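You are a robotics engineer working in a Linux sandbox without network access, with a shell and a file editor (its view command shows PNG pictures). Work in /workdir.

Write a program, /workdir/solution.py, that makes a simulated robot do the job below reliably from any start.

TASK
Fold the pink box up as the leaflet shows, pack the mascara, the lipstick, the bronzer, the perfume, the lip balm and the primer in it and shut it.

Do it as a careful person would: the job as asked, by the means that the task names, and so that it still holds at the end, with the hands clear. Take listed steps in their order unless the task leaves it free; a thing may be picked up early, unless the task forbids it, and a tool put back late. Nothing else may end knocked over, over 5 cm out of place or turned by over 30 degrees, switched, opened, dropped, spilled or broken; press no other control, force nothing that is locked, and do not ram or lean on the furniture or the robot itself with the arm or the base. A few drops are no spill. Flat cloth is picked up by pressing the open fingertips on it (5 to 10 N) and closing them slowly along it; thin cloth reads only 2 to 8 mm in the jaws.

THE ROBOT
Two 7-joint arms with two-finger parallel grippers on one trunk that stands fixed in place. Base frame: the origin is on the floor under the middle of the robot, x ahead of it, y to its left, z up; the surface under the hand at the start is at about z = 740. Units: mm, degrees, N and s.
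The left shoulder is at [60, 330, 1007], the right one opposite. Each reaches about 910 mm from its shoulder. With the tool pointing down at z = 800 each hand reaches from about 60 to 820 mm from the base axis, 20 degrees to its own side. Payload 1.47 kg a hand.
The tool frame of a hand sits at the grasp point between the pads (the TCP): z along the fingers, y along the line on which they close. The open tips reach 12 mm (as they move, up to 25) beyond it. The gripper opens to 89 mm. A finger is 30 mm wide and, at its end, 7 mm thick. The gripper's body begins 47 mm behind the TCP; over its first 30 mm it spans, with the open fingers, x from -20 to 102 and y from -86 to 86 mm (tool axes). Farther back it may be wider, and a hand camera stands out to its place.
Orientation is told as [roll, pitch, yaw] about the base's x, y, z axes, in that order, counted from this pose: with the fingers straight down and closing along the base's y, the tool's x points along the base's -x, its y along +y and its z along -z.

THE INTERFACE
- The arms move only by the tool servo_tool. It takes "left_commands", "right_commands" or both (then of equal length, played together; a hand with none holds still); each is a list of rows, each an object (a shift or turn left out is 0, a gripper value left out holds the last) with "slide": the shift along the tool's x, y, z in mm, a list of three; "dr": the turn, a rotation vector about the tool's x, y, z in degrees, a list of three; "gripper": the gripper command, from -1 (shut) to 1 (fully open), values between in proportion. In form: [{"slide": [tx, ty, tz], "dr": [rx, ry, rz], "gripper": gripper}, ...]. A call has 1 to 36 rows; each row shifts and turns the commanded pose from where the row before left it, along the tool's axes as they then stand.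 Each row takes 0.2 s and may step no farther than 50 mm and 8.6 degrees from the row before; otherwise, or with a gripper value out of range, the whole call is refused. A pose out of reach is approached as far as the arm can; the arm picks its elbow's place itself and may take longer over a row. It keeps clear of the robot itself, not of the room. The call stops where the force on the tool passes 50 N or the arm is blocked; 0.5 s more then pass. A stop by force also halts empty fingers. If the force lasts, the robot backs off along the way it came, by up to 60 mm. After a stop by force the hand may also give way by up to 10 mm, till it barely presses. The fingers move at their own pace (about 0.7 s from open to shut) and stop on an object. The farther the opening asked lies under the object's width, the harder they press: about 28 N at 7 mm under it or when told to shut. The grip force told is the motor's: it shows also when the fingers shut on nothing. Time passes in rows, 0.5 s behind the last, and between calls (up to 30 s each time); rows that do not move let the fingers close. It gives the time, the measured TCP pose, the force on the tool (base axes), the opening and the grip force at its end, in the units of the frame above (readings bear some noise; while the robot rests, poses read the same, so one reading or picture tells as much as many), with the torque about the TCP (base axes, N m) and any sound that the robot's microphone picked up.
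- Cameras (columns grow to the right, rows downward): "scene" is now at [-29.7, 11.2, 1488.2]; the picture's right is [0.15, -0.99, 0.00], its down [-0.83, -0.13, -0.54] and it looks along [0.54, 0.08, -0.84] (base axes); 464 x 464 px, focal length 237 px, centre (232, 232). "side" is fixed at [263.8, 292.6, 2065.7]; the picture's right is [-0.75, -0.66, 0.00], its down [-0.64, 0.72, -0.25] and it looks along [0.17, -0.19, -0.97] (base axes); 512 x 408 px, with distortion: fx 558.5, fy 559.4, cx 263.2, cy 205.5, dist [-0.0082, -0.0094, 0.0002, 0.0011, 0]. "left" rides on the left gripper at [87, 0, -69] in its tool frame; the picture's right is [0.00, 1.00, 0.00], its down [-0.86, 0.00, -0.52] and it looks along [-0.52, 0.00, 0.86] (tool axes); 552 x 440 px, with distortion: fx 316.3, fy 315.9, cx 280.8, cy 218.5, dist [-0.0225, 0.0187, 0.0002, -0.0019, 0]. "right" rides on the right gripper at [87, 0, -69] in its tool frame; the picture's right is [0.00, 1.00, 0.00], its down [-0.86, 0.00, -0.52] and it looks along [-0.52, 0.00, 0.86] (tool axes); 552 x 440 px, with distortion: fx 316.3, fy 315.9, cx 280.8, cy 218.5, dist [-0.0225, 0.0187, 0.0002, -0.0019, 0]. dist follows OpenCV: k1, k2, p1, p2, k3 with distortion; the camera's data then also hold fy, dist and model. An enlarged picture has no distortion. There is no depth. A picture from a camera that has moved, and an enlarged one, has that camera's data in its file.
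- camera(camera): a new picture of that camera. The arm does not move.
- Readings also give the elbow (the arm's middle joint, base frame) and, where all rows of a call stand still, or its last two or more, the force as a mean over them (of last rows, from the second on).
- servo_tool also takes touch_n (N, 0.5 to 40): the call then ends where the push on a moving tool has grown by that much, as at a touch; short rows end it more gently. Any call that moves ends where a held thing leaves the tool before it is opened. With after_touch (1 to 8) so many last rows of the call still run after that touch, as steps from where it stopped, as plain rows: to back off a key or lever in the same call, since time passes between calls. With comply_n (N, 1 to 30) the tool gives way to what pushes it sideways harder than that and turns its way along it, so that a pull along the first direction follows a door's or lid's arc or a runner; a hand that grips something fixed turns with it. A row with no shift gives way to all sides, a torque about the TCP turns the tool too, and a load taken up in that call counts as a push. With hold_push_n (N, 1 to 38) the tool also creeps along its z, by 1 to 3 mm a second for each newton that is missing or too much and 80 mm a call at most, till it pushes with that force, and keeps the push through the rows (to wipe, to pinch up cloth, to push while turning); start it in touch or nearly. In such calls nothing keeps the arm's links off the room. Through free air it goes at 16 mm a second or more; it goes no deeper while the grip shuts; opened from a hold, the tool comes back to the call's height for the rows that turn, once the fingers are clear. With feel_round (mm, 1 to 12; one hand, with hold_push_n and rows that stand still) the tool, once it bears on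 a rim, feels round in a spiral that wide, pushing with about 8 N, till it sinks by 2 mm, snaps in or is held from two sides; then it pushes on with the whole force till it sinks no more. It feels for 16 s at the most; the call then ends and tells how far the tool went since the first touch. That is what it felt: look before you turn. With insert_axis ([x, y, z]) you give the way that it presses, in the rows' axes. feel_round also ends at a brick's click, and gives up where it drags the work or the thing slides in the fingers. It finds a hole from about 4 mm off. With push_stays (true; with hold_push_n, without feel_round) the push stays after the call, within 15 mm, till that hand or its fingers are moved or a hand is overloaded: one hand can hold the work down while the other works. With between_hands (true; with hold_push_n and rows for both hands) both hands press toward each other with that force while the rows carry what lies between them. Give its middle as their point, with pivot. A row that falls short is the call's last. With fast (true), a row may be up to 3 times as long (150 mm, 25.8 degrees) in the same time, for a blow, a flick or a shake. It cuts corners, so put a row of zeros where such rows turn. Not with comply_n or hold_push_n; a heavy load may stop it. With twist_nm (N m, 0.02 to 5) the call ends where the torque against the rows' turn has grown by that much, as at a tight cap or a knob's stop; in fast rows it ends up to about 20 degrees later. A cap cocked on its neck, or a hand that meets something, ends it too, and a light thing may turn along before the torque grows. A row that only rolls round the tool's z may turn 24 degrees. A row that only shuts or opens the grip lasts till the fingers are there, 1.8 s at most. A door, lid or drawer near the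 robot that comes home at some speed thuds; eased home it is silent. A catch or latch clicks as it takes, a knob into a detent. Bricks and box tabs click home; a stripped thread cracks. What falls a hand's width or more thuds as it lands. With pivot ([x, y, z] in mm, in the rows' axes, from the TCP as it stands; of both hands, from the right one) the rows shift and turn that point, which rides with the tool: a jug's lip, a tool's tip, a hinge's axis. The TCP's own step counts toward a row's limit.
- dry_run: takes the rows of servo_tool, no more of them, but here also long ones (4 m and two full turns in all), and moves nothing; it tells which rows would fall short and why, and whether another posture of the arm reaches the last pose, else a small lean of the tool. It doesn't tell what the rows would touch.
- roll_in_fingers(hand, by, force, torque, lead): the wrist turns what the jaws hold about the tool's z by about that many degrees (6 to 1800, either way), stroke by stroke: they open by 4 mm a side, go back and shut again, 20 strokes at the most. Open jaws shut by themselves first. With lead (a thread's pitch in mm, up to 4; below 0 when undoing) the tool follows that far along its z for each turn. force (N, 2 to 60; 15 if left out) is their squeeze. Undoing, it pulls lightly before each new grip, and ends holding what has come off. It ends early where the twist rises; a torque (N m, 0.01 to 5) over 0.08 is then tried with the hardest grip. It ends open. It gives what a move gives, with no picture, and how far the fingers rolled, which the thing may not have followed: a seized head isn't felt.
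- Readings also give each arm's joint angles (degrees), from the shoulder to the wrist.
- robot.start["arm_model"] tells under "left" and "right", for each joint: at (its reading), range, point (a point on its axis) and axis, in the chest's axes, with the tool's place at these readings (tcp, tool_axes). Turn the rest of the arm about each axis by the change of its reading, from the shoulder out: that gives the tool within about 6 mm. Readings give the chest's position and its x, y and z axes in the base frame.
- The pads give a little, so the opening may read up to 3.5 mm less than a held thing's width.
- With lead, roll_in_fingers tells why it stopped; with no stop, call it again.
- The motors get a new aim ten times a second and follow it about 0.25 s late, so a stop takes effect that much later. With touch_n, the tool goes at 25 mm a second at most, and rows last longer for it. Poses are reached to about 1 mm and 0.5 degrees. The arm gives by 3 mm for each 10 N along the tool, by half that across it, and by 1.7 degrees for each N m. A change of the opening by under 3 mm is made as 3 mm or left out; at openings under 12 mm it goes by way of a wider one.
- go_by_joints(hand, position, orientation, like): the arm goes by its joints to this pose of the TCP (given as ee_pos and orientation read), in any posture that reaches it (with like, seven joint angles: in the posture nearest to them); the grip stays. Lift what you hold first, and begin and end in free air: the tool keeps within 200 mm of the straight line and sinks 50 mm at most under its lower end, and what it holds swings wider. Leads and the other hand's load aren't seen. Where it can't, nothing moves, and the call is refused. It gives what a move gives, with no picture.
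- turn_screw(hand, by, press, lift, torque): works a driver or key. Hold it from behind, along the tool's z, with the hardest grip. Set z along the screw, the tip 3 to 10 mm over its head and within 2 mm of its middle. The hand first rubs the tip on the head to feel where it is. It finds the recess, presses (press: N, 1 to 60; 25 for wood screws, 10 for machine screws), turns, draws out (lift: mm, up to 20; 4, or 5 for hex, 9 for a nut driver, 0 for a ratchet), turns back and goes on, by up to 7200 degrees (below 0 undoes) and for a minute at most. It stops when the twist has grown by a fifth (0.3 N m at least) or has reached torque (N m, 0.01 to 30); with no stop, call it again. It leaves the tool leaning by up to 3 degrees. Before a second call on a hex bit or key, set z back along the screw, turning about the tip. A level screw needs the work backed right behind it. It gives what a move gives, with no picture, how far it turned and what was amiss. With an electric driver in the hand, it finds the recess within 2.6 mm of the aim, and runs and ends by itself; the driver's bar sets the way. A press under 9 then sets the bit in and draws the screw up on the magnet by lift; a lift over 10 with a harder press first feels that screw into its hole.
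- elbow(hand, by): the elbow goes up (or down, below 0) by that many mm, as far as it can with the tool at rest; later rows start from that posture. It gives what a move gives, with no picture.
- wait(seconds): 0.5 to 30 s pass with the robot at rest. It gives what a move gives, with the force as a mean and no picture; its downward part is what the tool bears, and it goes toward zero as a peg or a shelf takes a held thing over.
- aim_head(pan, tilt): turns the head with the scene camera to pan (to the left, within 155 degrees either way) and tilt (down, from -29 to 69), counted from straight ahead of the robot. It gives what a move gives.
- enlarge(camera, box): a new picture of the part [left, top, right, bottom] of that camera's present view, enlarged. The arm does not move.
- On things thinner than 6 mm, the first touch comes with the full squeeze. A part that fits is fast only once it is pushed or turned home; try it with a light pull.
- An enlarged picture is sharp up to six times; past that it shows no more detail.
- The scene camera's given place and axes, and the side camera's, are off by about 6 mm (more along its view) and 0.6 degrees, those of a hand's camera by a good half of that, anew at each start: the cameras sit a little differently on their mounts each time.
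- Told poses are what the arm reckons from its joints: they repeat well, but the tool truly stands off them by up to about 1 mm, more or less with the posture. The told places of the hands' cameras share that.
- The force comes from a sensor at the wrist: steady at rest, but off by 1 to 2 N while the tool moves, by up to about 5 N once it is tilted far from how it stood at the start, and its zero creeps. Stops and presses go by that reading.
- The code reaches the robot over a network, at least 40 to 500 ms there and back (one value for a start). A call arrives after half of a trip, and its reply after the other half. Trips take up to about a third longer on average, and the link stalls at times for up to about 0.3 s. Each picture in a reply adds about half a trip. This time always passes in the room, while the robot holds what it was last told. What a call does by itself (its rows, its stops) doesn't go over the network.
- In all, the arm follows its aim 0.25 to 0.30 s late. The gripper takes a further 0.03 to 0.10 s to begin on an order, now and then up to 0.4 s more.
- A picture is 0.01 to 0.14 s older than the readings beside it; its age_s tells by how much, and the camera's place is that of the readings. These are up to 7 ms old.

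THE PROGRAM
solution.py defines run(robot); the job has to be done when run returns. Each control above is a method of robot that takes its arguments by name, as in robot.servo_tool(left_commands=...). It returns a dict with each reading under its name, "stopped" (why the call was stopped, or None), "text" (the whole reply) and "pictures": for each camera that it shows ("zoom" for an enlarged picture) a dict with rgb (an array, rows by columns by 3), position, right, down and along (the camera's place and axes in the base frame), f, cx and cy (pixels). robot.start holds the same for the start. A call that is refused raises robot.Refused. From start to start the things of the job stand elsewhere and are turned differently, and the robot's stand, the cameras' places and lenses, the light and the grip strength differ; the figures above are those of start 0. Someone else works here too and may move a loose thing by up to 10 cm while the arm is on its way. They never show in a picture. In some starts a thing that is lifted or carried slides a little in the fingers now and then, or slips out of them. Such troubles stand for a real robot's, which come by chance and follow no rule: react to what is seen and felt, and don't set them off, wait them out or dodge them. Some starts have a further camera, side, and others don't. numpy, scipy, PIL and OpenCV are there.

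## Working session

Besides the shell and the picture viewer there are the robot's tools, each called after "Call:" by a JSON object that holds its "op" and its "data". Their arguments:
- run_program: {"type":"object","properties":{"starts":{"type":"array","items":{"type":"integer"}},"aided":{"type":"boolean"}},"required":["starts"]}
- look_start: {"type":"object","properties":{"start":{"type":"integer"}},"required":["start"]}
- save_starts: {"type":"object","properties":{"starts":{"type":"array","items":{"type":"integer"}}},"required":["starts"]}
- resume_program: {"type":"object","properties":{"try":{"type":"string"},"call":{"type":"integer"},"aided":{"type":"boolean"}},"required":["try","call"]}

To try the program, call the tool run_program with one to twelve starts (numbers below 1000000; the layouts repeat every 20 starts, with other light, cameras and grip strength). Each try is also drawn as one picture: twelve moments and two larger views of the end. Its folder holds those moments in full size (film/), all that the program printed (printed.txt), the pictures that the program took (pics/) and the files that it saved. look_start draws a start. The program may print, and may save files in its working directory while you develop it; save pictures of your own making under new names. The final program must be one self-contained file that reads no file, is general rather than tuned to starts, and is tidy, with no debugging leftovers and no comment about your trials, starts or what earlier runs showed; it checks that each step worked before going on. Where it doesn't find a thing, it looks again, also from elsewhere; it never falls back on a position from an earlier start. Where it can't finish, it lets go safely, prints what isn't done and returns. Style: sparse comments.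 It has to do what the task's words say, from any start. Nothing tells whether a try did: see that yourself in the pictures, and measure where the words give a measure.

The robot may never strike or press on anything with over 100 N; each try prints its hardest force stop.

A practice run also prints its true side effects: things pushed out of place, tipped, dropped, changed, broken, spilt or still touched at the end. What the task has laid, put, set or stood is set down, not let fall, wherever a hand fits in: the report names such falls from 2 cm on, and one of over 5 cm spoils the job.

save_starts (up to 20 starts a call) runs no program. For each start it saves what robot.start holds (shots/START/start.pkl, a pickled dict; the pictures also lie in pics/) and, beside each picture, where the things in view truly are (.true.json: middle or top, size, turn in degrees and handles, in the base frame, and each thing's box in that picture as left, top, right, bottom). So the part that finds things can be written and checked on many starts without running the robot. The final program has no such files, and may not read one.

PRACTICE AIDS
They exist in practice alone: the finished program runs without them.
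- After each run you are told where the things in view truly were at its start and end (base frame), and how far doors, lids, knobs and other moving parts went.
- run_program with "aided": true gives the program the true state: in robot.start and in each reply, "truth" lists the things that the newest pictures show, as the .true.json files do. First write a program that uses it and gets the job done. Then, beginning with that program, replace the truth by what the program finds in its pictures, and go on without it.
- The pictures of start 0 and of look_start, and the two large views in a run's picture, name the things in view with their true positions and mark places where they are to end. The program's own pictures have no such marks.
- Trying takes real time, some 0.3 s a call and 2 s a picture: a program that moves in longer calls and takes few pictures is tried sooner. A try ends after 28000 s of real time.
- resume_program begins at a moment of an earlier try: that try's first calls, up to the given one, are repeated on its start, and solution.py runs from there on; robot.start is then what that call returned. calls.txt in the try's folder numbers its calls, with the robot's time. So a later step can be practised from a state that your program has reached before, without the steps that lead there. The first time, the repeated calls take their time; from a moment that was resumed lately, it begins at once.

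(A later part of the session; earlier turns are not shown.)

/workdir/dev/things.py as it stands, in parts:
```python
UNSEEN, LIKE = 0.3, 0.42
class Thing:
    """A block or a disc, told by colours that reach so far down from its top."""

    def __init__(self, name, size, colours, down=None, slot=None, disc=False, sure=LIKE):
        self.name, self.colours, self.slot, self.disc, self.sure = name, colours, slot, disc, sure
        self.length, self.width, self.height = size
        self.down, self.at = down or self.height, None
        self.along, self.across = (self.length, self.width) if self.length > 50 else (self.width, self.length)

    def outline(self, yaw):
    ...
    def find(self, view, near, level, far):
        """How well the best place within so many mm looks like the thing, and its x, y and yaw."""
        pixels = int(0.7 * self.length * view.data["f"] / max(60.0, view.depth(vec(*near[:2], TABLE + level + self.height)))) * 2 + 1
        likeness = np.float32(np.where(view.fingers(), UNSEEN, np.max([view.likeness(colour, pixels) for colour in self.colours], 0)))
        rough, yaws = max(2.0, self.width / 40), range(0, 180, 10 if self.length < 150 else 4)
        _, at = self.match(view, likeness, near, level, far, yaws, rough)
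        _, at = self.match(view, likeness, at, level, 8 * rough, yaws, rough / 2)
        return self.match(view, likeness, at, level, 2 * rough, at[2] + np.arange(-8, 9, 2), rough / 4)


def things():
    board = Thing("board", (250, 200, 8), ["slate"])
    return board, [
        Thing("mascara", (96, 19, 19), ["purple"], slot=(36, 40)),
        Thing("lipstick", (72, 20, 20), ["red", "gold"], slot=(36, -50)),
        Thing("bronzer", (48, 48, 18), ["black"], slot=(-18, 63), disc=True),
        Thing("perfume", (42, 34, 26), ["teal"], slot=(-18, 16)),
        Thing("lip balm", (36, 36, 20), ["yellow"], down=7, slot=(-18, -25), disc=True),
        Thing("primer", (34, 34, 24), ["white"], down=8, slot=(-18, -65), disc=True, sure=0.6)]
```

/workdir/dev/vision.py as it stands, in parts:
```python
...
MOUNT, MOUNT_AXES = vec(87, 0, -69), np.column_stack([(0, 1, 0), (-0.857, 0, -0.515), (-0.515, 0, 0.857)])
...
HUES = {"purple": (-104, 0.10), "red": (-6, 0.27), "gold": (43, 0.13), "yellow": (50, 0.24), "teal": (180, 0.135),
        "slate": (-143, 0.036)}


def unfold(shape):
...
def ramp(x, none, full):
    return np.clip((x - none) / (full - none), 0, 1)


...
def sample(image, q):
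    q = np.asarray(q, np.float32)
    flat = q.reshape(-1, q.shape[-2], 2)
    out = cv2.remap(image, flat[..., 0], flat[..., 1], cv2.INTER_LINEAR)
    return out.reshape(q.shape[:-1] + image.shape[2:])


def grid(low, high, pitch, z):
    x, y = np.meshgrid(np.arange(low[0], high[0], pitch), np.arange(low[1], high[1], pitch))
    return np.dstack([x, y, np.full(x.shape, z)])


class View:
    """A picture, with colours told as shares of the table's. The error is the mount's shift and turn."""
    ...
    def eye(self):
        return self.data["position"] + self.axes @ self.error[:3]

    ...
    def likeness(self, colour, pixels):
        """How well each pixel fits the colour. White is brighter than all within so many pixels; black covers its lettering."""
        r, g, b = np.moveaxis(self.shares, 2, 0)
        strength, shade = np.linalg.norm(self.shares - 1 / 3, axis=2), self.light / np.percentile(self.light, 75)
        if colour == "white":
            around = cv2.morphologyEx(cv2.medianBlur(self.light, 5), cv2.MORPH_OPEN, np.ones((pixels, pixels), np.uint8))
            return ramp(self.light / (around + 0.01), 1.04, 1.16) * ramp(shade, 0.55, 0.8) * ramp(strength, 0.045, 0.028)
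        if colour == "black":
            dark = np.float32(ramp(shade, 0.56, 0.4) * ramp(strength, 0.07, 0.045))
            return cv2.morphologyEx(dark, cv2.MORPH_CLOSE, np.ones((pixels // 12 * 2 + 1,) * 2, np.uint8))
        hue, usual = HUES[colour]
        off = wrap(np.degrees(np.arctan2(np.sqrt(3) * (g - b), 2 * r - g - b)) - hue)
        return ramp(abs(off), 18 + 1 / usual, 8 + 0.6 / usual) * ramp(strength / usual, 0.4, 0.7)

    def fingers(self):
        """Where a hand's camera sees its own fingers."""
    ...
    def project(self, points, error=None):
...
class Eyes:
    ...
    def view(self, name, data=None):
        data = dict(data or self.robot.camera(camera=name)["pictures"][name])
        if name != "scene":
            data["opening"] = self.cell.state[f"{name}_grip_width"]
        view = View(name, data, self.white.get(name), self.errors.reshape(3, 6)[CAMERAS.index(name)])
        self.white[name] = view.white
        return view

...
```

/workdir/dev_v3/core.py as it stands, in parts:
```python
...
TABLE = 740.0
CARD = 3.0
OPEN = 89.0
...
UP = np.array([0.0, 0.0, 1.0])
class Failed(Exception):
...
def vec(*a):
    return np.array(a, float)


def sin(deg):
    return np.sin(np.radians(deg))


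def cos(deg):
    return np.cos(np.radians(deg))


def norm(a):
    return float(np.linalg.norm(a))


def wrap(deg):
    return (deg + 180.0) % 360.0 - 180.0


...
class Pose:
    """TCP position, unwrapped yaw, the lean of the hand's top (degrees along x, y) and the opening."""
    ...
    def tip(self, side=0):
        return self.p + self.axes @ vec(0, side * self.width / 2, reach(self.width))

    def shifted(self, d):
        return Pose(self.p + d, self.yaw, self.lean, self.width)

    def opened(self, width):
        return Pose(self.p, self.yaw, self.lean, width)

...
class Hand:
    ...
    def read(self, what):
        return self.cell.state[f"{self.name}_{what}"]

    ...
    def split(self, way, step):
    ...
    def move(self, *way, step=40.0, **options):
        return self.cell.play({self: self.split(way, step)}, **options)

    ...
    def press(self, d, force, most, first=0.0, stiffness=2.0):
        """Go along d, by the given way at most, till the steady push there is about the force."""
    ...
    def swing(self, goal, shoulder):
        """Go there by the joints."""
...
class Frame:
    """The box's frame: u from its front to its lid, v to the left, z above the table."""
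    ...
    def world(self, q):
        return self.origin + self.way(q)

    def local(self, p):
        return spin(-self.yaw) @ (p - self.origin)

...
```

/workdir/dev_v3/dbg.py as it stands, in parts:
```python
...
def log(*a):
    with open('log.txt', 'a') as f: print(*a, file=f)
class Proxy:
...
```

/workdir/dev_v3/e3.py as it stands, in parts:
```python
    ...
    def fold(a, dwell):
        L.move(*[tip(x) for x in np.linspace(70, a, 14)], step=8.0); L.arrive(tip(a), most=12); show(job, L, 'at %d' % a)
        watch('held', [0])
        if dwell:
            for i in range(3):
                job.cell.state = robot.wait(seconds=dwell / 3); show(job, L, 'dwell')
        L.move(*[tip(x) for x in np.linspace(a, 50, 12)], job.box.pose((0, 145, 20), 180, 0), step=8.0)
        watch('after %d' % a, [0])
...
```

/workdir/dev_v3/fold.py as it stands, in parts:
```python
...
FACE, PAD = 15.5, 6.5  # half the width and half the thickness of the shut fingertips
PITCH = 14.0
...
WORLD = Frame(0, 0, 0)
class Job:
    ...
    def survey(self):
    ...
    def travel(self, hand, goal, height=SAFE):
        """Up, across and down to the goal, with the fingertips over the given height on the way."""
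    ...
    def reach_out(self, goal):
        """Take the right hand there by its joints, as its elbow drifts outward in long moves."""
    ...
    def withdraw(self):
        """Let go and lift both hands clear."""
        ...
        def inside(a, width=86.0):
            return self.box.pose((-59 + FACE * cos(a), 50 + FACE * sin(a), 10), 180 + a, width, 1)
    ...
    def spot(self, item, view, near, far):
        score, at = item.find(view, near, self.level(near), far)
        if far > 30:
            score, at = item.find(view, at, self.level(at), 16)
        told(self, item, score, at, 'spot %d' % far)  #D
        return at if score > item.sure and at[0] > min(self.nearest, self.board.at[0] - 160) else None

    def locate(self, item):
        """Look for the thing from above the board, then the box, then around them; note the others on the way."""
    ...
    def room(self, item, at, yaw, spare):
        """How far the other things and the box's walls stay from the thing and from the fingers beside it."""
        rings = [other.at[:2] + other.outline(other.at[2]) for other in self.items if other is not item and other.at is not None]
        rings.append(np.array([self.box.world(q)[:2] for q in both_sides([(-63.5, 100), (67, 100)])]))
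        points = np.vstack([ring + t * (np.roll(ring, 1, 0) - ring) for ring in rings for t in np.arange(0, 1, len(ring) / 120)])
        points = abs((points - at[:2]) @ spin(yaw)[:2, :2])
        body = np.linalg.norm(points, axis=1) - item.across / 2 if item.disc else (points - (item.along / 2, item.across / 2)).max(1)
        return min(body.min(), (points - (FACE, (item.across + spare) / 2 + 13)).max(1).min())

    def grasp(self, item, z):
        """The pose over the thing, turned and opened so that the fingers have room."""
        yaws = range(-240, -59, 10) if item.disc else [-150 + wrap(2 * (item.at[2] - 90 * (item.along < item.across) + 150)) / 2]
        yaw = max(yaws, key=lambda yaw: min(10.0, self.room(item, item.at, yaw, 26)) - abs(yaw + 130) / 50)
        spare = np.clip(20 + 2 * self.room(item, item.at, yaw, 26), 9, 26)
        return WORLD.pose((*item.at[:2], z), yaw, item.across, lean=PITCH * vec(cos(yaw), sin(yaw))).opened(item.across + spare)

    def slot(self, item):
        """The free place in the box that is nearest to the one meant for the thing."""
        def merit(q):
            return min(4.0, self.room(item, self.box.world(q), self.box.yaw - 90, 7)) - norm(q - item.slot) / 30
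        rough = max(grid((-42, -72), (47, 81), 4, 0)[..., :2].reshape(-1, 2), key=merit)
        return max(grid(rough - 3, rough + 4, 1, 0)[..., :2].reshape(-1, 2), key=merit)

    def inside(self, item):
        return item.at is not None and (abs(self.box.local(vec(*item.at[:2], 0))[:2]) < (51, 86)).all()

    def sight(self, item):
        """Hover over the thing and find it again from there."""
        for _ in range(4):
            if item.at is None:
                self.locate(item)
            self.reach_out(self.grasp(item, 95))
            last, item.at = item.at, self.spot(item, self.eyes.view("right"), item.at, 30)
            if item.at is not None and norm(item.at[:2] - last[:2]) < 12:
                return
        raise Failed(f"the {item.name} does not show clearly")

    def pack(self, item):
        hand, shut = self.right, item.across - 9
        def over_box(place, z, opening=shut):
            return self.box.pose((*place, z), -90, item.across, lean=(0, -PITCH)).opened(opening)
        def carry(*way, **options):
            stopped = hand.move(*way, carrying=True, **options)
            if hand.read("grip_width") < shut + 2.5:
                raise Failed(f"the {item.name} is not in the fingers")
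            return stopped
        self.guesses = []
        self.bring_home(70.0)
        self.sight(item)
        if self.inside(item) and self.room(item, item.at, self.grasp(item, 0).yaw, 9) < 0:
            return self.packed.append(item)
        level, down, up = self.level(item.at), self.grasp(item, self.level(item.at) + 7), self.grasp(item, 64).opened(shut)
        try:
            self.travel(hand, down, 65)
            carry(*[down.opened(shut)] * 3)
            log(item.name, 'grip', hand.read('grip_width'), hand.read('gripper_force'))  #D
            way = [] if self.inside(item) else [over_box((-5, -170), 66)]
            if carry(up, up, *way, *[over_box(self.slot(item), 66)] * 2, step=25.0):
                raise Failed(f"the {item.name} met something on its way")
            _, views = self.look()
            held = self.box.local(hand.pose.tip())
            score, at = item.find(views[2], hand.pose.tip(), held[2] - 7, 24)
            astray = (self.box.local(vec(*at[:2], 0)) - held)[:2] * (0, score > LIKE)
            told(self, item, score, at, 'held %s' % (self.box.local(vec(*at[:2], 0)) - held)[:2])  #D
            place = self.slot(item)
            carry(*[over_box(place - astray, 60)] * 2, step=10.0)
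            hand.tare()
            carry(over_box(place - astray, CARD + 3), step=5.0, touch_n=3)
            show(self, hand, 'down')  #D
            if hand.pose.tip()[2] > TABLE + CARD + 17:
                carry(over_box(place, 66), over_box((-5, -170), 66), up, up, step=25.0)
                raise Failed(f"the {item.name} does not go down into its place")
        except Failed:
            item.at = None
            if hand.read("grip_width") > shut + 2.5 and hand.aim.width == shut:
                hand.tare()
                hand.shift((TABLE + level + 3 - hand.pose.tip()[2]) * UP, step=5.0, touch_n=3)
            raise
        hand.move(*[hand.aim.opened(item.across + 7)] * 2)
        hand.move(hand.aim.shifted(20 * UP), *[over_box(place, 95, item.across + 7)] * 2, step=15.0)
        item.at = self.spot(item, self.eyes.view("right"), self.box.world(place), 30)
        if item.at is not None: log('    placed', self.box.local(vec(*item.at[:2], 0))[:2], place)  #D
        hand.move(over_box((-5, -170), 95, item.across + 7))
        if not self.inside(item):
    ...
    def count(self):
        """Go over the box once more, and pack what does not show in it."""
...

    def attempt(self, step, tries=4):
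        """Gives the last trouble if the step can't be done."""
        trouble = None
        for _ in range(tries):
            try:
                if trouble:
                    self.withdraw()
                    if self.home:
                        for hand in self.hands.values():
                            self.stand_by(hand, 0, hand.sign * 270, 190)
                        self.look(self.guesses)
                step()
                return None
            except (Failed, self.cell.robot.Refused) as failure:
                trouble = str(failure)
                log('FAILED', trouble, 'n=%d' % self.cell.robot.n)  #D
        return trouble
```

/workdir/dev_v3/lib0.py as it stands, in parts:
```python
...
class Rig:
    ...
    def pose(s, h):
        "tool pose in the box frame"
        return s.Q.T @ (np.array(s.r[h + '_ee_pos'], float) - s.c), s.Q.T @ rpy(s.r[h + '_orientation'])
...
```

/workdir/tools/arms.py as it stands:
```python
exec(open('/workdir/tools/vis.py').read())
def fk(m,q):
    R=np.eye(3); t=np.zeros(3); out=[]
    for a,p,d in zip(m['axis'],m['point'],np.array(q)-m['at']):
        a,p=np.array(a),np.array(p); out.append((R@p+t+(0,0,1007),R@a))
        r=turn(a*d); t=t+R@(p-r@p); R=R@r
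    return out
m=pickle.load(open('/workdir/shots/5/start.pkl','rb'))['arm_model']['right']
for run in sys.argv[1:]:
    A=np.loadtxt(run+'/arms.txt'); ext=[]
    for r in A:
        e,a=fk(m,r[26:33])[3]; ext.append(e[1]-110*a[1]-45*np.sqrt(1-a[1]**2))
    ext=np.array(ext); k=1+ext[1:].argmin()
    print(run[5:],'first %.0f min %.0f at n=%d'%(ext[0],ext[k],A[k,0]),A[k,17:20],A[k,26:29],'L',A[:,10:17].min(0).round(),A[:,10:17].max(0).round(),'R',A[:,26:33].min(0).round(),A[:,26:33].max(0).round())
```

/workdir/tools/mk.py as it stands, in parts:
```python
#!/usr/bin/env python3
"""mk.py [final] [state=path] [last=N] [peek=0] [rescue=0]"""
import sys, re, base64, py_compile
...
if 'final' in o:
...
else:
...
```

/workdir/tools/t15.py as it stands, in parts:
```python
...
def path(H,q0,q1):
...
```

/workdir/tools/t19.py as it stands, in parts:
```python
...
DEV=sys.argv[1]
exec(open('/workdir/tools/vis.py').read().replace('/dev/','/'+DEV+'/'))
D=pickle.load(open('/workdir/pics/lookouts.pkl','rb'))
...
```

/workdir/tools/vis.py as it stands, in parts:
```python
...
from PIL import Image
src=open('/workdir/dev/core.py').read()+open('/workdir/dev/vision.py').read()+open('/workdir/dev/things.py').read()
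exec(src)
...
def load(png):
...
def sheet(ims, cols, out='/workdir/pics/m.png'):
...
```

```bash
cd /workdir && python3 - <<'E'
p='/workdir/dev/fold.py'; s=open(p).read()
def rep(old,new):
    global s
    assert s.count(old)==1, old
    s=s.replace(old,new)
rep('''"""How far the other things and the box's walls stay from the thing and from the fingers beside it."""''',
    '''"""How far the other things and the box's walls stay from the thing, and how far from the fingers beside it."""''')
rep('''        return min(body.min(), (points - (FACE, (item.across + spare) / 2 + 13)).max(1).min())
''','''        return body.min(), (points - (FACE, (item.across + spare) / 2 + 13)).max(1).min()
''')
a=s.index('    def grasp(self, item, z):'); b=s.index('    def slot(self, item):')
s=s[:a]+'''    def grasp(self, item, z, about=-150, play=90):
        """The pose over the thing with a yaw about the given one, shifted along it and opened so that the fingers have room."""
        def merit(yaw, at):
            return min(10.0, self.room(item, at, yaw, 26)[1]) - abs(yaw + 130) / 50 - norm(at - item.at[:2]) / 3
        square = about + wrap(2 * (item.at[2] - 90 * (item.along < item.across) - about)) / 2
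        yaws = about + np.arange(-play, play + 1, 10) if item.disc else [square]
        shifts = range(-20, 21, 4) if item.along > 50 else [0]
        grips = [(yaw, item.at[:2] + shift * vec(cos(yaw), sin(yaw))) for yaw in yaws for shift in shifts]
        yaw, at = max(grips, key=lambda grip: merit(*grip))
        spare = np.clip(20 + 2 * self.room(item, at, yaw, 26)[1], 7, 26)
        return WORLD.pose((*at, z), yaw, item.across, lean=PITCH * vec(cos(yaw), sin(yaw))).opened(item.across + spare)

'''+s[b:]
rep('min(4.0, self.room(item, self.box.world(q)','min(4.0, *self.room(item, self.box.world(q)')
a=s.index('    def sight(self, item):'); b=s.index('    def pack(self, item):')
s=s[:a]+'''    def sight(self, item):
        """Hover over the thing and find it again from there. Gives a grasp that needs no wide turn of the hand."""
        for _ in range(4):
            if item.at is None:
                self.locate(item)
            hover = self.grasp(item, 95)
            self.reach_out(hover)
            last, item.at = item.at, self.spot(item, self.eyes.view("right"), item.at, 30)
            if item.at is not None and norm(item.at[:2] - last[:2]) < 12:
                down = self.grasp(item, self.level(item.at) + 7, hover.yaw, 0)
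                if abs(down.yaw - hover.yaw) < 15:
                    return down
        raise Failed(f"the {item.name} does not show clearly")

    def spread(self, hand):
        """Open the fingers while they bear on a neighbouring thing, which draws it aside."""
        if hand.press(-UP, 6.0, 5.0, stiffness=3.3):
            way = [hand.aim.opened(min(OPEN, hand.aim.width + more)) for more in range(4, 29, 4)]
            hand.move(*[pose.shifted(hand.aim.tip() - pose.tip()) for pose in way])

'''+s[b:]
rep('''        self.sight(item)
        if self.inside(item) and self.room(item, item.at, self.grasp(item, 0).yaw, 9) < 0:
            return self.packed.append(item)
        level, down, up = self.level(item.at), self.grasp(item, self.level(item.at) + 7), self.grasp(item, 64).opened(shut)
''','''        down = self.sight(item)
        grip, level = down.opened(item.across).tip(), self.level(item.at)
        tight = self.room(item, grip, down.yaw, 9)[1] < 0
        if tight and self.inside(item):
            return self.packed.append(item)
        up = down.shifted((57 - level) * UP).opened(shut)
        shift = (grip[:2] - item.at[:2]) @ vec(cos(down.yaw), sin(down.yaw))
        log('   ', item.name, 'yaw %.0f shift %.0f spare %.0f room %.1f' % (down.yaw, shift, down.width - item.across, self.room(item, grip, down.yaw, 9)[1]))  #D
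''')
rep('''            score, at = item.find(views[2], hand.pose.tip(), held[2] - 7, 24)
            astray = (self.box.local(vec(*at[:2], 0)) - held)[:2] * (0, score > LIKE)
''','''            score, at = item.find(views[2], self.box.world(held + (0, shift, 0)), held[2] - 7, 24)
            astray = vec(0, self.box.local(vec(*at[:2], 0))[1] - held[1] if score > LIKE else shift)
''')
rep('''            if hand.read("grip_width") > shut + 2.5 and hand.aim.width == shut:
''','''            if tight and hand.aim.width == down.width:
                self.spread(hand)
            elif hand.read("grip_width") > shut + 2.5 and hand.aim.width == shut:
''')
rep('def attempt(self, step, tries=4):','def attempt(self, step, tries=6):')
open(p,'w').write(s)
E
python3 tools/mk.py state=pics/s5905.pkl peek=0 rescue=0
```

```text
(no output)
```

Call:
{"op": "resume_program", "data": {"try": "082_start5905", "call": 324, "aided": true}}

```text
start 5905: the program ran to its end; ended at 1134 s after 304 calls; force stops 0; side effects: none; picture: runs/085_start5905/film.png
truly, at the start (base frame, mm): pink box middle [494.0, 175.0, 741.0], turned -73.0 degrees; mascara middle [503.0, -167.0, 757.0], turned 124.0 degrees; pink box inside top [496.0, 175.0, 743.0], turned -73.0 degrees; lipstick middle [447.0, -220.0, 758.0], turned 124.0 degrees; bronzer middle [592.0, -138.0, 757.0], turned 124.0 degrees; perfume middle [394.0, -142.0, 761.0], turned 124.0 degrees; lip balm middle [468.0, -77.0, 758.0], turned 124.0 degrees; primer middle [539.0, -57.0, 760.0], turned 124.0 degrees; small work board middle [496.0, -135.0, 744.0], turned 124.0 degrees; pink box inner wall middle [358.0, 132.0, 741.0], turned to 0.0 degrees (shut 90.0, open 0.0); pink box wall top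 middle [381.0, 139.0, 741.0], turned to -0.0 degrees (shut 90.0, open 0.0); pink box front wall middle [405.0, 147.0, 741.0], turned to -0.0 degrees (shut 90.0, open 0.0); pink box right front ear middle [440.0, 29.0, 741.0], turned to -0.0 degrees (shut 90.0, open 0.0); pink box left front ear middle [366.0, 264.0, 741.0], turned to -0.0 degrees (shut 90.0, open 0.0); pink box right side middle [531.0, 57.0, 741.0], turned to 0.0 degrees (shut 90.0, open 0.0); pink box left side middle [457.0, 292.0, 741.0], turned to 0.0 degrees (shut 90.0, open 0.0)
truly, at the end (base frame, mm): pink box middle [394.0, 220.0, 741.0], turned -89.0 degrees; mascara middle [431.0, 259.0, 752.0], turned -89.0 degrees; pink box inside top [396.0, 220.0, 743.0], turned -89.0 degrees; lipstick middle [434.0, 169.0, 753.0], turned -90.0 degrees; bronzer middle [379.0, 286.0, 752.0], turned 165.0 degrees; perfume middle [378.0, 236.0, 756.0], turned -179.0 degrees; lip balm middle [379.0, 194.0, 753.0], turned 165.0 degrees; primer middle [378.0, 155.0, 755.0], turned 165.0 degrees; pink box left side middle [393.0, 321.0, 763.0], turned to 89.3 degrees (shut 90.0, open 0.0); pink box left back ear middle [461.0, 298.0, 763.0], turned to 90.0 degrees (shut 90.0, open 0.0); pink box left lid wing middle [548.0, 319.0, 818.0], turned to 90.6 degrees (shut 90.0, open 0.0); pink box wall top middle [326.0, 218.0, 784.0], turned to 91.7 degrees (shut 90.0, open 0.0); pink box inner wall middle [330.0, 218.0, 763.0], turned to 87.4 degrees (shut 90.0, open 0.0); pink box front wall middle [322.0, 218.0, 763.0], turned to 89.3 degrees (shut 90.0, open 0.0); pink box back wall middle [484.0, 221.0, 754.0], turned to 34.0 degrees (shut 90.0, open 0.0); pink box lid middle [557.0, 222.0, 803.0],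 turned to -0.0 degrees (shut 90.0, open 0.0)
truly, parts that move: pink box inner wall turns from 90 (shut) to 0 (open) degrees: 0 at the start, 0 to 87.4 on the way, 87.4 at the end; pink box wall top turns from 90 (shut) to 0 (open) degrees: -0 at the start, -0 to 91.7 on the way, 91.7 at the end; pink box front wall turns from 90 (shut) to 0 (open) degrees: -0 at the start, -0 to 89.3 on the way, 89.3 at the end; pink box right front ear turns from 90 (shut) to 0 (open) degrees: -0 at the start, -0 to -0 on the way, -0 at the end; pink box left front ear turns from 90 (shut) to 0 (open) degrees: -0 at the start, -0 to 89.5 on the way, 89.5 at the end; pink box right side turns from 90 (shut) to 0 (open) degrees: 0 at the start, 0 to 89.8 on the way, 89.8 at the end; pink box left side turns from 90 (shut) to 0 (open) degrees: 0 at the start, 0 to 89.3 on the way, 89.3 at the end; pink box left back ear turns from 90 (shut) to 0 (open) degrees: 90 at the start, 90 to 90 on the way, 90 at the end
Not done, as the bronzer is not to be seen: checking the contents, shutting the lid.
```

```bash
cd /workdir && grep -v "spot 220" runs/085_start5905/log.txt | cut -c1-200 | head -70; python3 tools/arms.py runs/084_start5905 runs/085_start5905 | cut -c1-120
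```

```text
STEP 15 packing the mascara n=306 t=638
    mascara spot 30 0.79 [ 541.5 -137.5  118. ] err [-0.5  1.5 -2. ]
    mascara yaw -242 shift 20 spare 26 room 7.5
mascara grip 18.8 21.8
  LOOK n=321 [394.7 219.4   0.8] moved [-1.6  1.6 -0. ] err [ 0.7  0.4 -0.3] L1211 stray [0, 0, 0] Lfear=85/? Rbear=94/90 Rwing=84/?
    mascara held [-0.5 20.5] 0.66 [430.5 278.3  90. ] err [-1.5  0.3 -1. ]
    down r [35.9 19.6 10. ] F [-0.1  0.1  0.7] w 18.8
    mascara spot 30 0.83 [429.2 258.3  90. ] err [-1.8 -0.7 -1. ]
    placed [35.  38.5] [36 40]
STEP 16 packing the lipstick n=327 t=682
    lipstick spot 30 0.84 [ 446.  -218.5  124. ] err [-1.   1.5  0. ]
    lipstick yaw -236 shift 0 spare 26 room 58.2
lipstick grip 19.9 23.2
  LOOK n=338 [394.9 219.7   0.5] moved [ 0.2  0.4 -0.3] err [ 0.9  0.7 -0.6] L1341 stray [0, 0, 0] flap=49/?
    lipstick held [-1.  1.] 0.46 [431.7 170.2  86. ] err [-2.3  1.2 -4. ]
    down r [ 37.9 -51.1  10.7] F [0.  0.5 0.8] w 19.9
    lipstick spot 30 0.84 [432.9 167.6  90. ] err [-1.1 -1.4  0. ]
    placed [ 37.5 -52.5] [ 36 -50]
STEP 17 packing the bronzer n=344 t=719
    bronzer spot 30 0.82 [ 592. -138.    0.] err [0. 0. 0.]
    bronzer yaw -130 shift 0 spare 26 room 35.6
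bronzer grip 48.1 27.3
  LOOK n=355 [395.  219.8   0.7] moved [0.  0.  0.2] err [ 1.   0.8 -0.4] L1162 stray [0, 0, 0] flap=48/?
    bronzer held [-0. -1.] 0.65 [377.5 282.8   0. ] err [-0.5 -1.2  0. ]
    down r [-16.7  65.9  10.7] F [ 0.1 -0.1  0.7] w 48.1
    bronzer spot 30 0.53 [377.2 284.5   0. ] err [-1.8 -0.5  0. ]
    placed [-17.  65.] [-19  64]
STEP 18 packing the perfume n=361 t=755
    perfume spot 30 0.85 [ 392. -142.  124.] err [-2.  0.  0.]
    perfume yaw -146 shift 0 spare 26 room 66.8
perfume grip 42.0 23.4
  LOOK n=372 [394.8 219.7   0.7] moved [-0.2 -0.1  0. ] err [ 0.8  0.7 -0.4] L1290 stray [0, 0, 0] flap=48/?
    perfume held [ 1. -0.] 0.63 [377.6 235.9   0. ] err [-0.4 -0.1 -1. ]
    down r [-17.1  16.7  10. ] F [ 0.1 -0.1  0.9] w 42.0
    perfume spot 30 0.78 [377.1 234.    2. ] err [-0.9 -2.   1. ]
    placed [-17.5  14.5] [-18  16]
STEP 19 packing the lip balm n=378 t=788
    lip balm spot 30 0.88 [467.  -76.5   0. ] err [-1.   0.5  0. ]
    lip balm yaw -130 shift 0 spare 26 room 29.6
lip balm grip 35.9 27.9
  LOOK n=390 [394.9 220.    0.5] moved [ 0.2  0.3 -0.2] err [ 0.9  0.  -0.6] L1257 stray [0, 0, 0] flap=48/?
    lip balm held [ 0.5 -0. ] 0.73 [378.7 194.4   0. ] err [-0.3  0.4  0. ]
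    down r [-16.8 -25.2  10.2] F [-0.1  0.1  0.5] w 35.9
    lip balm spot 30 0.89 [378.1 193.9   0. ] err [-0.9 -0.1  0. ]
    placed [-17. -26.] [-18 -25]
STEP 20 packing the primer n=396 t=821
    primer spot 30 0.84 [538.  -56.5   0. ] err [-1.   0.5  0. ]
    primer yaw -130 shift 0 spare 26 room 137.0
primer grip 34.0 22.8
  LOOK n=407 [394.9 220.    0.5] moved [0. 0. 0.] err [ 0.9  0.  -0.6] L1297 stray [0, 0, 0] flap=49/?
    primer held [1. 1.] 0.39 [378.2 155.7   0. ] err [0.2 1.7 0. ]
    down r [-18.4 -64.    9. ] F [ 0.2 -0.   0.5] w 34.0
    primer spot 30 0.88 [376.5 154.4   0. ] err [-1.5 -0.6  0. ]
    placed [-19.  -65.5] [-18 -65]
STEP 21 checking the contents n=413 t=853
  LOOK n=419 [394.9 220.    0.6] moved [-0.   0.   0.1] err [ 0.9  0.  -0.4] L1904 stray [0, 0, 0] flap=48/48
    mascara spot 100 0.75 [428.9 262.   90. ] err [-2.1  3.  -1. ]
    lipstick spot 100 0.76 [433.4 169.5  88. ] err [-0.6  0.5 -2. ]
    bronzer spot 100 0.36 [390.9 286.    0. ] err [11.9  0.   0. ]
    perfume spot 100 0.70 [375.4 239.   -2. ] err [-2.6  3.  -3. ]
    lip balm spot 100 0.77 [379.4 195.    0. ] err [0.4 1.  0. ]
    primer spot 100 0.85 [376.4 156.    0. ] err [-1.6  1.   0. ]
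FAILED the bronzer is not to be seen n=439
  LOOK n=446 [395.5 220.5   0.6] moved [ 0.6  0.4 -0. ] err [ 1.5  0.5 -0.4] L1662 stray [0, 0, 0] flap=48/?
  LOOK n=452 [395.  220.    0.7] moved [-0.6 -0.5  0. ] err [ 1.   0.  -0.3] L1913 stray [0, 0, 0] flap=48/48
    mascara spot 100 0.73 [429. 262.  92.] err [-2.  3.  1.]
    lipstick spot 100 0.76 [433.  169.5  88. ] err [-1.   0.5 -2. ]
    bronzer spot 100 0.35 [394.5 279.    0. ] err [15.5 -7.   0. ]
    perfume spot 100 0.68 [375.5 239.   -2. ] err [-2.5  3.  -3. ]
    lip balm spot 100 0.77 [379.5 195.    0. ] err [0.5 1.  0. ]
084_start5905 first -426 min -492 at n=332 [ 542.9 -140.4  835.6] [-27.5  28.9  50. ] L [ 113.   27. -133.  145.   25.  
085_start5905 first -426 min -447 at n=328 [392.5  42.5 904.3] [-32.4  18.9  80.2] L [ 113.   27. -133.  145.   25.   55
```

```bash
cd /workdir && cat > tools/t20.py <<'E'
exec(open('/workdir/tools/vis.py').read())
import glob, os
out=[]; seen=set()
for r in sorted(glob.glob('/workdir/runs/0[789]*'), reverse=True):
    s=int(r.split('start')[1]); run=int(r.split('/')[-1][:3])
    if run<74 or run in (84,85) or not os.path.exists(r+'/printed.txt') or 'packed and shut' not in open(r+'/printed.txt').read() or s in seen: continue
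    calls=[l.split() for l in open(r+'/calls.txt') if l[0].isdigit()]
    J=[int(c[0]) for c in calls if c[3]=='go_by_joints']
    pics=sorted(glob.glob(r+'/pics/*.png'), key=lambda f:int(os.path.basename(f).split('_')[0]))
    shots=[int(c[0]) for c in calls if c[3] in('camera','enlarge')]
    if len(pics)<len(shots) or not os.path.exists(r+'/pics/000_right.png'): continue
    P=dict(zip(shots,pics[len(pics)-len(shots):]))
    white=View('right',load(r+'/pics/000_right.png')).white
    f=[P[x] for x in shots if x>J[-1] and 'right' in P[x]][0]
    # pictures right after each placing
    placed=[P[max(x for x in shots if x<j)] for j in J[4:]]
    seen.add(s); out.append((s,white,f,placed))
pickle.dump(out,open('/workdir/pics/counts.pkl','wb')); print(len(out))
E
python3 tools/t20.py; cat > tools/t21.py <<'E'
import sys
DEV=sys.argv[1]
exec(open('/workdir/tools/vis.py').read().replace('/dev/','/'+DEV+'/'))
D=pickle.load(open('/workdir/pics/counts.pkl','rb'))
import glob
D.append((85,[d[1] for d in D if d[0]==5905][0],sorted(glob.glob('/workdir/runs/085_start5905/pics/*right.png'))[-8],[]))
board,items=things(); S=[]; ims=[]
for s,white,f,placed in D:
    d=load(f); d['opening']=89.0; v=View('right',d,white)
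    sc=[]; A=[]
    _,p=items[3].find(v,vec(410,230),3,100)
    for it in items:
        a,at=it.find(v,p+(18,-16,0),3,100); a,at=it.find(v,at,3,16); sc.append(a); A.append(at)
    S.append((s,*sc,*(A[2]-A[3])[:2]))
    c=v.project(vec(p[0],p[1]+47,760)).astype(int); sl=np.s_[max(0,c[1]-45):c[1]+45,max(0,c[0]-45):c[0]+45]
    im=cv2.resize(d['rgb'][sl],None,fx=1.5,fy=1.5); cv2.putText(im,'%d %.2f'%(s,sc[2]),(2,14),0,0.5,(255,255,0))
    ims.append((sc[2],im,cv2.resize(np.dstack([np.uint8(255*v.likeness('black',71))[sl]]*3),None,fx=1.5,fy=1.5)))
S=np.array(S); np.set_printoptions(precision=2)
print(DEV,'min',S[:,1:7].min(0),'p10',np.percentile(S[:,1:7],10,axis=0)); print(S[np.argsort(S[:,3])[:8]][:,[0,3,7,8]])
ims.sort(key=lambda x:x[0]); sheet([i for x in ims[:18] for i in x[1:]],12,'/workdir/pics/m_%s.png'%DEV)
E
python3 tools/t21.py dev_v3 > /tmp/old.txt & python3 tools/t21.py dev; wait; cat /tmp/old.txt
```

```text
46
dev min [0.3  0.28 0.17 0.36 0.2  0.51] p10 [0.74 0.74 0.34 0.69 0.72 0.83]
[[  85.      0.17   26.5    37.5 ]
 [5213.      0.29   22.     32.5 ]
 [2213.      0.31   11.5    47.  ]
 [5415.      0.33    2.     47.  ]
 [6008.      0.34    8.     48.5 ]
 [ 443.      0.34   18.5    38.  ]
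 [5010.      0.34   15.5    46.5 ]
 [5800.      0.34   18.     38.5 ]]
dev_v3 min [0.3  0.28 0.42 0.36 0.2  0.51] p10 [0.74 0.74 0.56 0.69 0.72 0.83]
[[  85.      0.42    5.    -39.5 ]
 [  35.      0.52   -0.5   -40.5 ]
 [2213.      0.53    5.    -41.  ]
 [ 645.      0.54    2.    -40.  ]
 [5415.      0.56   -2.    -39.  ]
 [2415.      0.56    0.    -41.  ]
 [5111.      0.57    2.    -42.  ]
 [ 342.      0.57   -1.5   -39.  ]]
```

View /workdir/pics/m_dev.png

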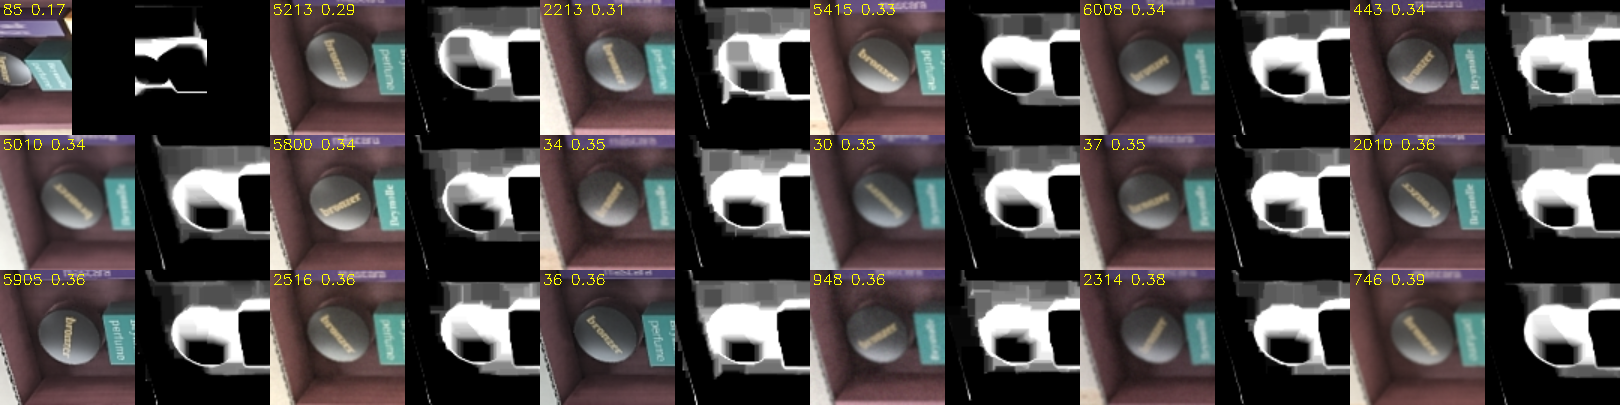

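```bash
cd /workdir && cat > tools/t22.py <<'E'
exec(open('/workdir/tools/vis.py').read())
D=pickle.load(open('/workdir/pics/counts.pkl','rb'))
board,items=things(); ims=[]; R=[]
for s,white,f,placed in D:
    d=load(f); d['opening']=89.0; v=View('right',d,white)
    _,p=items[3].find(v,vec(410,230),3,100); _,pr=items[5].find(v,p+(0,-80,0),3,16)
    strength, shade = np.linalg.norm(v.shares - 1 / 3, axis=2), v.light / np.percentile(v.light, 75)
    def at(c,r,z):
        g=grid(c[:2]-r,c[:2]+r,1,z); m=np.linalg.norm(g[...,:2]-c[:2],axis=2)<r; q=v.project(g)
        return [np.percentile(sample(np.float32(x),q)[m],k) for x in (strength,shade) for k in (10,50,90)]
    R.append([at(p+(0,47,0),18,761),at(pr,12,767),at(p+(-30,47,0),4,745),at(p+(34,47,0),3,745)])
    if len(ims)<24 and len(R)%5==0:
        c=v.project(vec(p[0]+15,p[1]-15,760)).astype(int); sl=np.s_[max(0,c[1]-80):c[1]+80,max(0,c[0]-130):c[0]+130]
        ims+= [d['rgb'][sl], np.dstack([np.uint8(255*ramp(strength,0.06,0.0))[sl]]*3), np.dstack([np.uint8(255*ramp(shade,0,1.2))[sl]]*3)]
R=np.array(R); np.set_printoptions(precision=3)
for k,n in enumerate(('bronzer','primer','floor front','floor mid')): print(n,'\n',np.percentile(R[:,k],[0,50,100],axis=0))
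sheet(ims,6)
E
python3 tools/t22.py
```

```text
bronzer 
 [[0.009 0.018 0.028 0.31  0.406 0.648]
 [0.012 0.026 0.037 0.382 0.557 0.863]
 [0.117 0.19  0.224 0.483 0.82  0.979]]
primer 
 [[0.002 0.004 0.007 0.239 0.43  0.642]
 [0.007 0.01  0.011 0.883 1.023 1.072]
 [0.012 0.057 0.08  0.958 1.084 1.133]]
floor front 
 [[0.017 0.021 0.025 0.25  0.304 0.373]
 [0.022 0.043 0.06  0.363 0.475 0.738]
 [0.074 0.076 0.077 0.821 0.943 1.024]]
floor mid 
 [[0.05  0.056 0.058 0.217 0.234 0.244]
 [0.061 0.064 0.068 0.28  0.307 0.331]
 [0.074 0.078 0.084 0.571 0.585 0.593]]
```

View /workdir/pics/m.png

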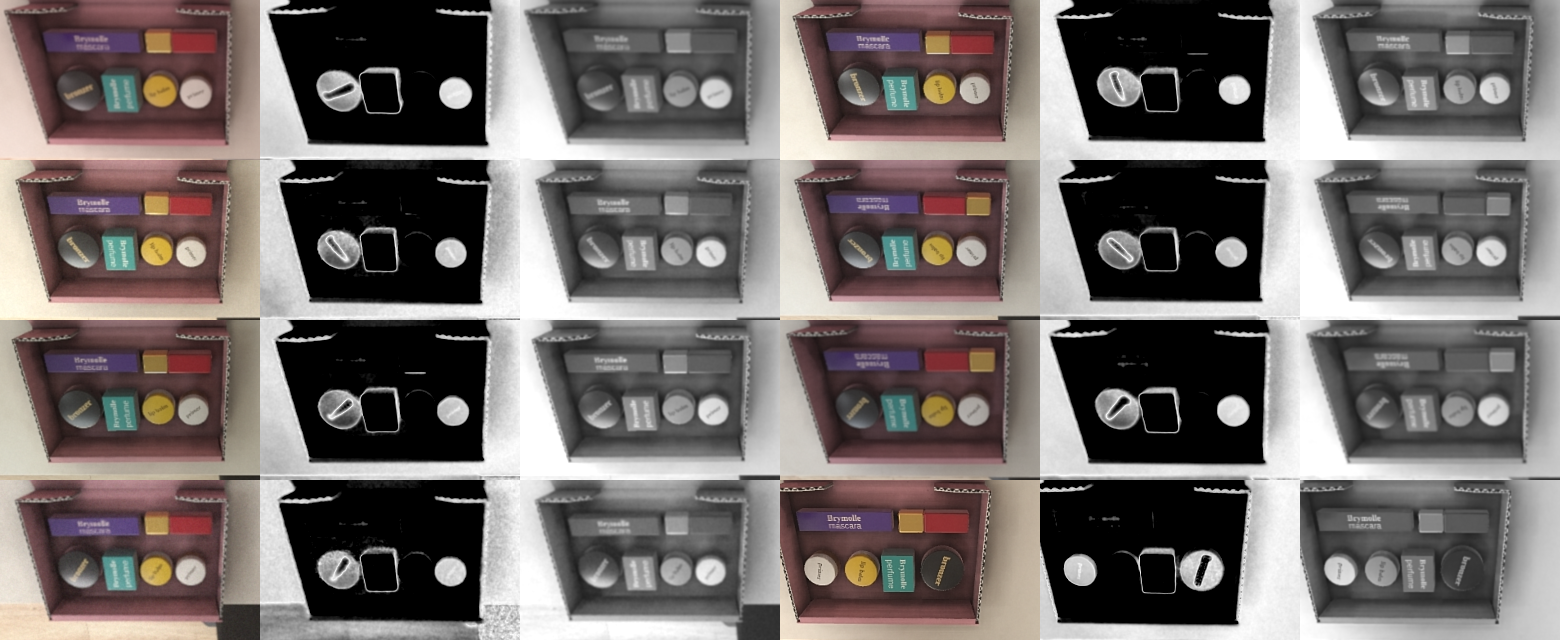

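```bash
cd /workdir && python3 - <<'E'
def edit(p,*pairs):
    s=open(p).read()
    for old,new in pairs:
        assert s.count(old)==1, old
        s=s.replace(old,new)
    open(p,'w').write(s)
edit('dev/vision.py',
('''        if colour == "black":
            dark = np.float32(ramp(shade, 0.56, 0.4) * ramp(strength, 0.07, 0.045))
            return cv2.morphologyEx(dark, cv2.MORPH_CLOSE, np.ones((pixels // 12 * 2 + 1,) * 2, np.uint8))
''','''        if colour in DARKS:
            dark = np.float32(ramp(shade, *DARKS[colour][:2]) * ramp(strength, *DARKS[colour][2:]))
            return cv2.morphologyEx(dark, cv2.MORPH_CLOSE, np.ones((pixels // 12 * 2 + 1,) * 2, np.uint8))
'''),
('black covers its lettering.','a dark one covers its lettering.'),
('''        "slate": (-143, 0.036)}
''','''        "slate": (-143, 0.036)}
DARKS = {"black": (0.56, 0.4, 0.07, 0.045), "grey": (0.95, 0.75, 0.052, 0.036)}
'''))
edit('dev/things.py',
('''told by colours that reach so far down from its top."""''','''told by colours that reach so far down from its top. In the box, other ones may tell it better."""'''),
('disc=False, sure=LIKE):','disc=False, sure=LIKE, boxed=None):'),
('self.down, self.at = down or self.height, None','self.down, self.boxed, self.at = down or self.height, boxed or colours, None'),
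('''        likeness = np.float32(np.where(view.fingers(), UNSEEN, np.max([view.likeness(colour, pixels) for colour in self.colours], 0)))
''','''        colours = self.boxed if level == CARD else self.colours
        likeness = np.float32(np.where(view.fingers(), UNSEEN, np.max([view.likeness(colour, pixels) for colour in colours], 0)))
'''),
('["black"], slot=(-18, 63), disc=True)','["black"], slot=(-18, 63), disc=True, boxed=["grey"])'))
E
cat > tools/t23.py <<'E'
exec(open('/workdir/tools/vis.py').read())
D=pickle.load(open('/workdir/pics/counts.pkl','rb'))
board,items=things(); S=[]; PL=[]; NEG=[]; ims=[]
for s,white,f,placed in D:
    d=load(f); d['opening']=89.0; v=View('right',d,white)
    _,p=items[3].find(v,vec(410,230),3,100); mid=p+(18,-16,0)
    sc=[];A=[]
    for it in items:
        a,at=it.find(v,mid,3,100); a,at=it.find(v,at,3,16); sc.append(a); A.append(at)
    far=items[2].find(v,mid,3,220)[1]
    S.append((s,*sc,*(A[2]-A[3])[:2],items[2].find(v,A[5],3,8)[0],norm(far[:2]-A[2][:2])))
    for k,g in enumerate(placed):
        if 'right' not in g: continue
        d=load(g); ax=np.array(d['position'])-np.column_stack([d['right'],d['down'],d['along']])@(MOUNT@MOUNT_AXES)
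        if ax[2]>880: continue
        if norm(ax[:2]-A[2][:2])<20:
            d['opening']=55.0; w=View('right',d,white); a,at=items[2].find(w,A[2],3,30); PL.append((s,a,norm(at[:2]-A[2][:2])))
        if k==0 and norm(ax[:2]-A[0][:2])<20:
            d['opening']=26.0; w=View('right',d,white); NEG.append((s,items[2].find(w,mid,3,50)[0]))
S,PL,NEG=map(np.array,(S,PL,NEG)); np.set_printoptions(precision=2)
print('count min',S[:,1:7].min(0),'p10',np.percentile(S[:,1:7],10,axis=0)); print(S[np.argsort(S[:,3])[:5]][:,[0,3,7,8]])
print('offsets',np.percentile(abs(S[:,7:9]),[0,50,100],axis=0),'primer as bronzer',np.sort(S[:,9])[-4:],'far search off',np.sort(S[:,10])[-4:])
print('placed',len(PL),np.sort(PL[:,1])[:5],np.sort(PL[:,2])[-4:]); print('absent',len(NEG),np.sort(NEG[:,1])[-5:])
E
python3 tools/t23.py
```

```text
count min [0.7  0.73 0.68 0.67 0.7  0.8 ] p10 [0.74 0.74 0.7  0.69 0.73 0.83]
[[ 10.     0.68   1.   -48.  ]
 [  5.     0.68   1.   -48.5 ]
 [ 19.     0.68   0.5  -50.  ]
 [ 17.     0.69  -3.5  -47.5 ]
 [ 15.     0.69   0.5  -52.  ]]
offsets [[ 0.  41.5]
 [ 1.5 46.5]
 [ 4.5 53. ]] primer as bronzer [0.32 0.36 0.36 0.38] far search off [0.5  0.5  0.5  0.71]
placed 46 [0.68 0.68 0.72 0.73 0.74] [ 9.71 10.77 10.97 11.28]
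absent 43 [0.22 0.22 0.23 0.25 0.27]
```

```bash
cd /workdir && cat > tools/t24.py <<'E'
exec(open('/workdir/tools/vis.py').read())
D=pickle.load(open('/workdir/pics/counts.pkl','rb'))
board,items=things(); M=[]
for s,white,f,placed in D[::2]:
    d=load(f); d['opening']=89.0; v=View('right',d,white)
    _,p=items[3].find(v,vec(410,230),3,100); mid=p+(18,-16,0)
    A=[it.find(v,it.find(v,mid,3,100)[1],3,16)[1] for it in items]
    def rival(it,own,a):
        sc,at=it.find(v,a,3,4); return sc if norm(at[:2]-own[:2])>30 else 0
    M.append([[0 if a is own else rival(it,own,a) for a in A] for it,own in zip(items,A)])
np.set_printoptions(precision=2); print(np.max(M,0))
E
python3 tools/t24.py
cat > dev/main_sweep.py <<'E'


def run(robot):
    robot = Proxy(robot)
    job = Job(robot)
    job.survey()
    job.box = Frame(396, 219, 0)
    job.left.swing(Pose((400, 430, TABLE + 160), 270), 45)
    hand, item = job.right, job.items[0]
    def over_box(place, z):
        return job.box.pose((*place, z), -90, 19, lean=(0, -PITCH)).opened(10)
    for x, y in ((330, -300), (480, -310), (650, -240), (340, -150), (520, -150), (660, -80)):
        for angle in (120.5, 165, 30, 75, 119.5):
            item.at = vec(x, y, angle)
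            try:
                hover = job.grasp(item, 95)
                log('TEST', x, y, round(hover.yaw), 'n=%d' % robot.n)
                job.reach_out(hover)
                item.at[2] += 12 * np.sign(hover.yaw + 150)
                down = job.grasp(item, 45, hover.yaw, 0)
                job.travel(hand, down, 65)
                up = down.shifted(20 * UP).opened(10)
                hand.move(up, up, over_box((-5, -170), 66), *[over_box((36, 40), 66)] * 2, step=25.0)
                hand.move(over_box((-5, -170), 95))
            except (Failed, robot.Refused) as e:
                log('FAILED', e)
                job.withdraw()
E
python3 tools/mk.py main=main_sweep peek=0 rescue=0
```

```text
[[0.   0.21 0.12 0.12 0.14 0.12]
 [0.1  0.   0.06 0.35 0.36 0.36]
 [0.06 0.09 0.   0.15 0.1  0.36]
 [0.   0.   0.   0.   0.   0.  ]
 [0.   0.31 0.   0.   0.   0.  ]
 [0.01 0.04 0.42 0.   0.   0.  ]]
```

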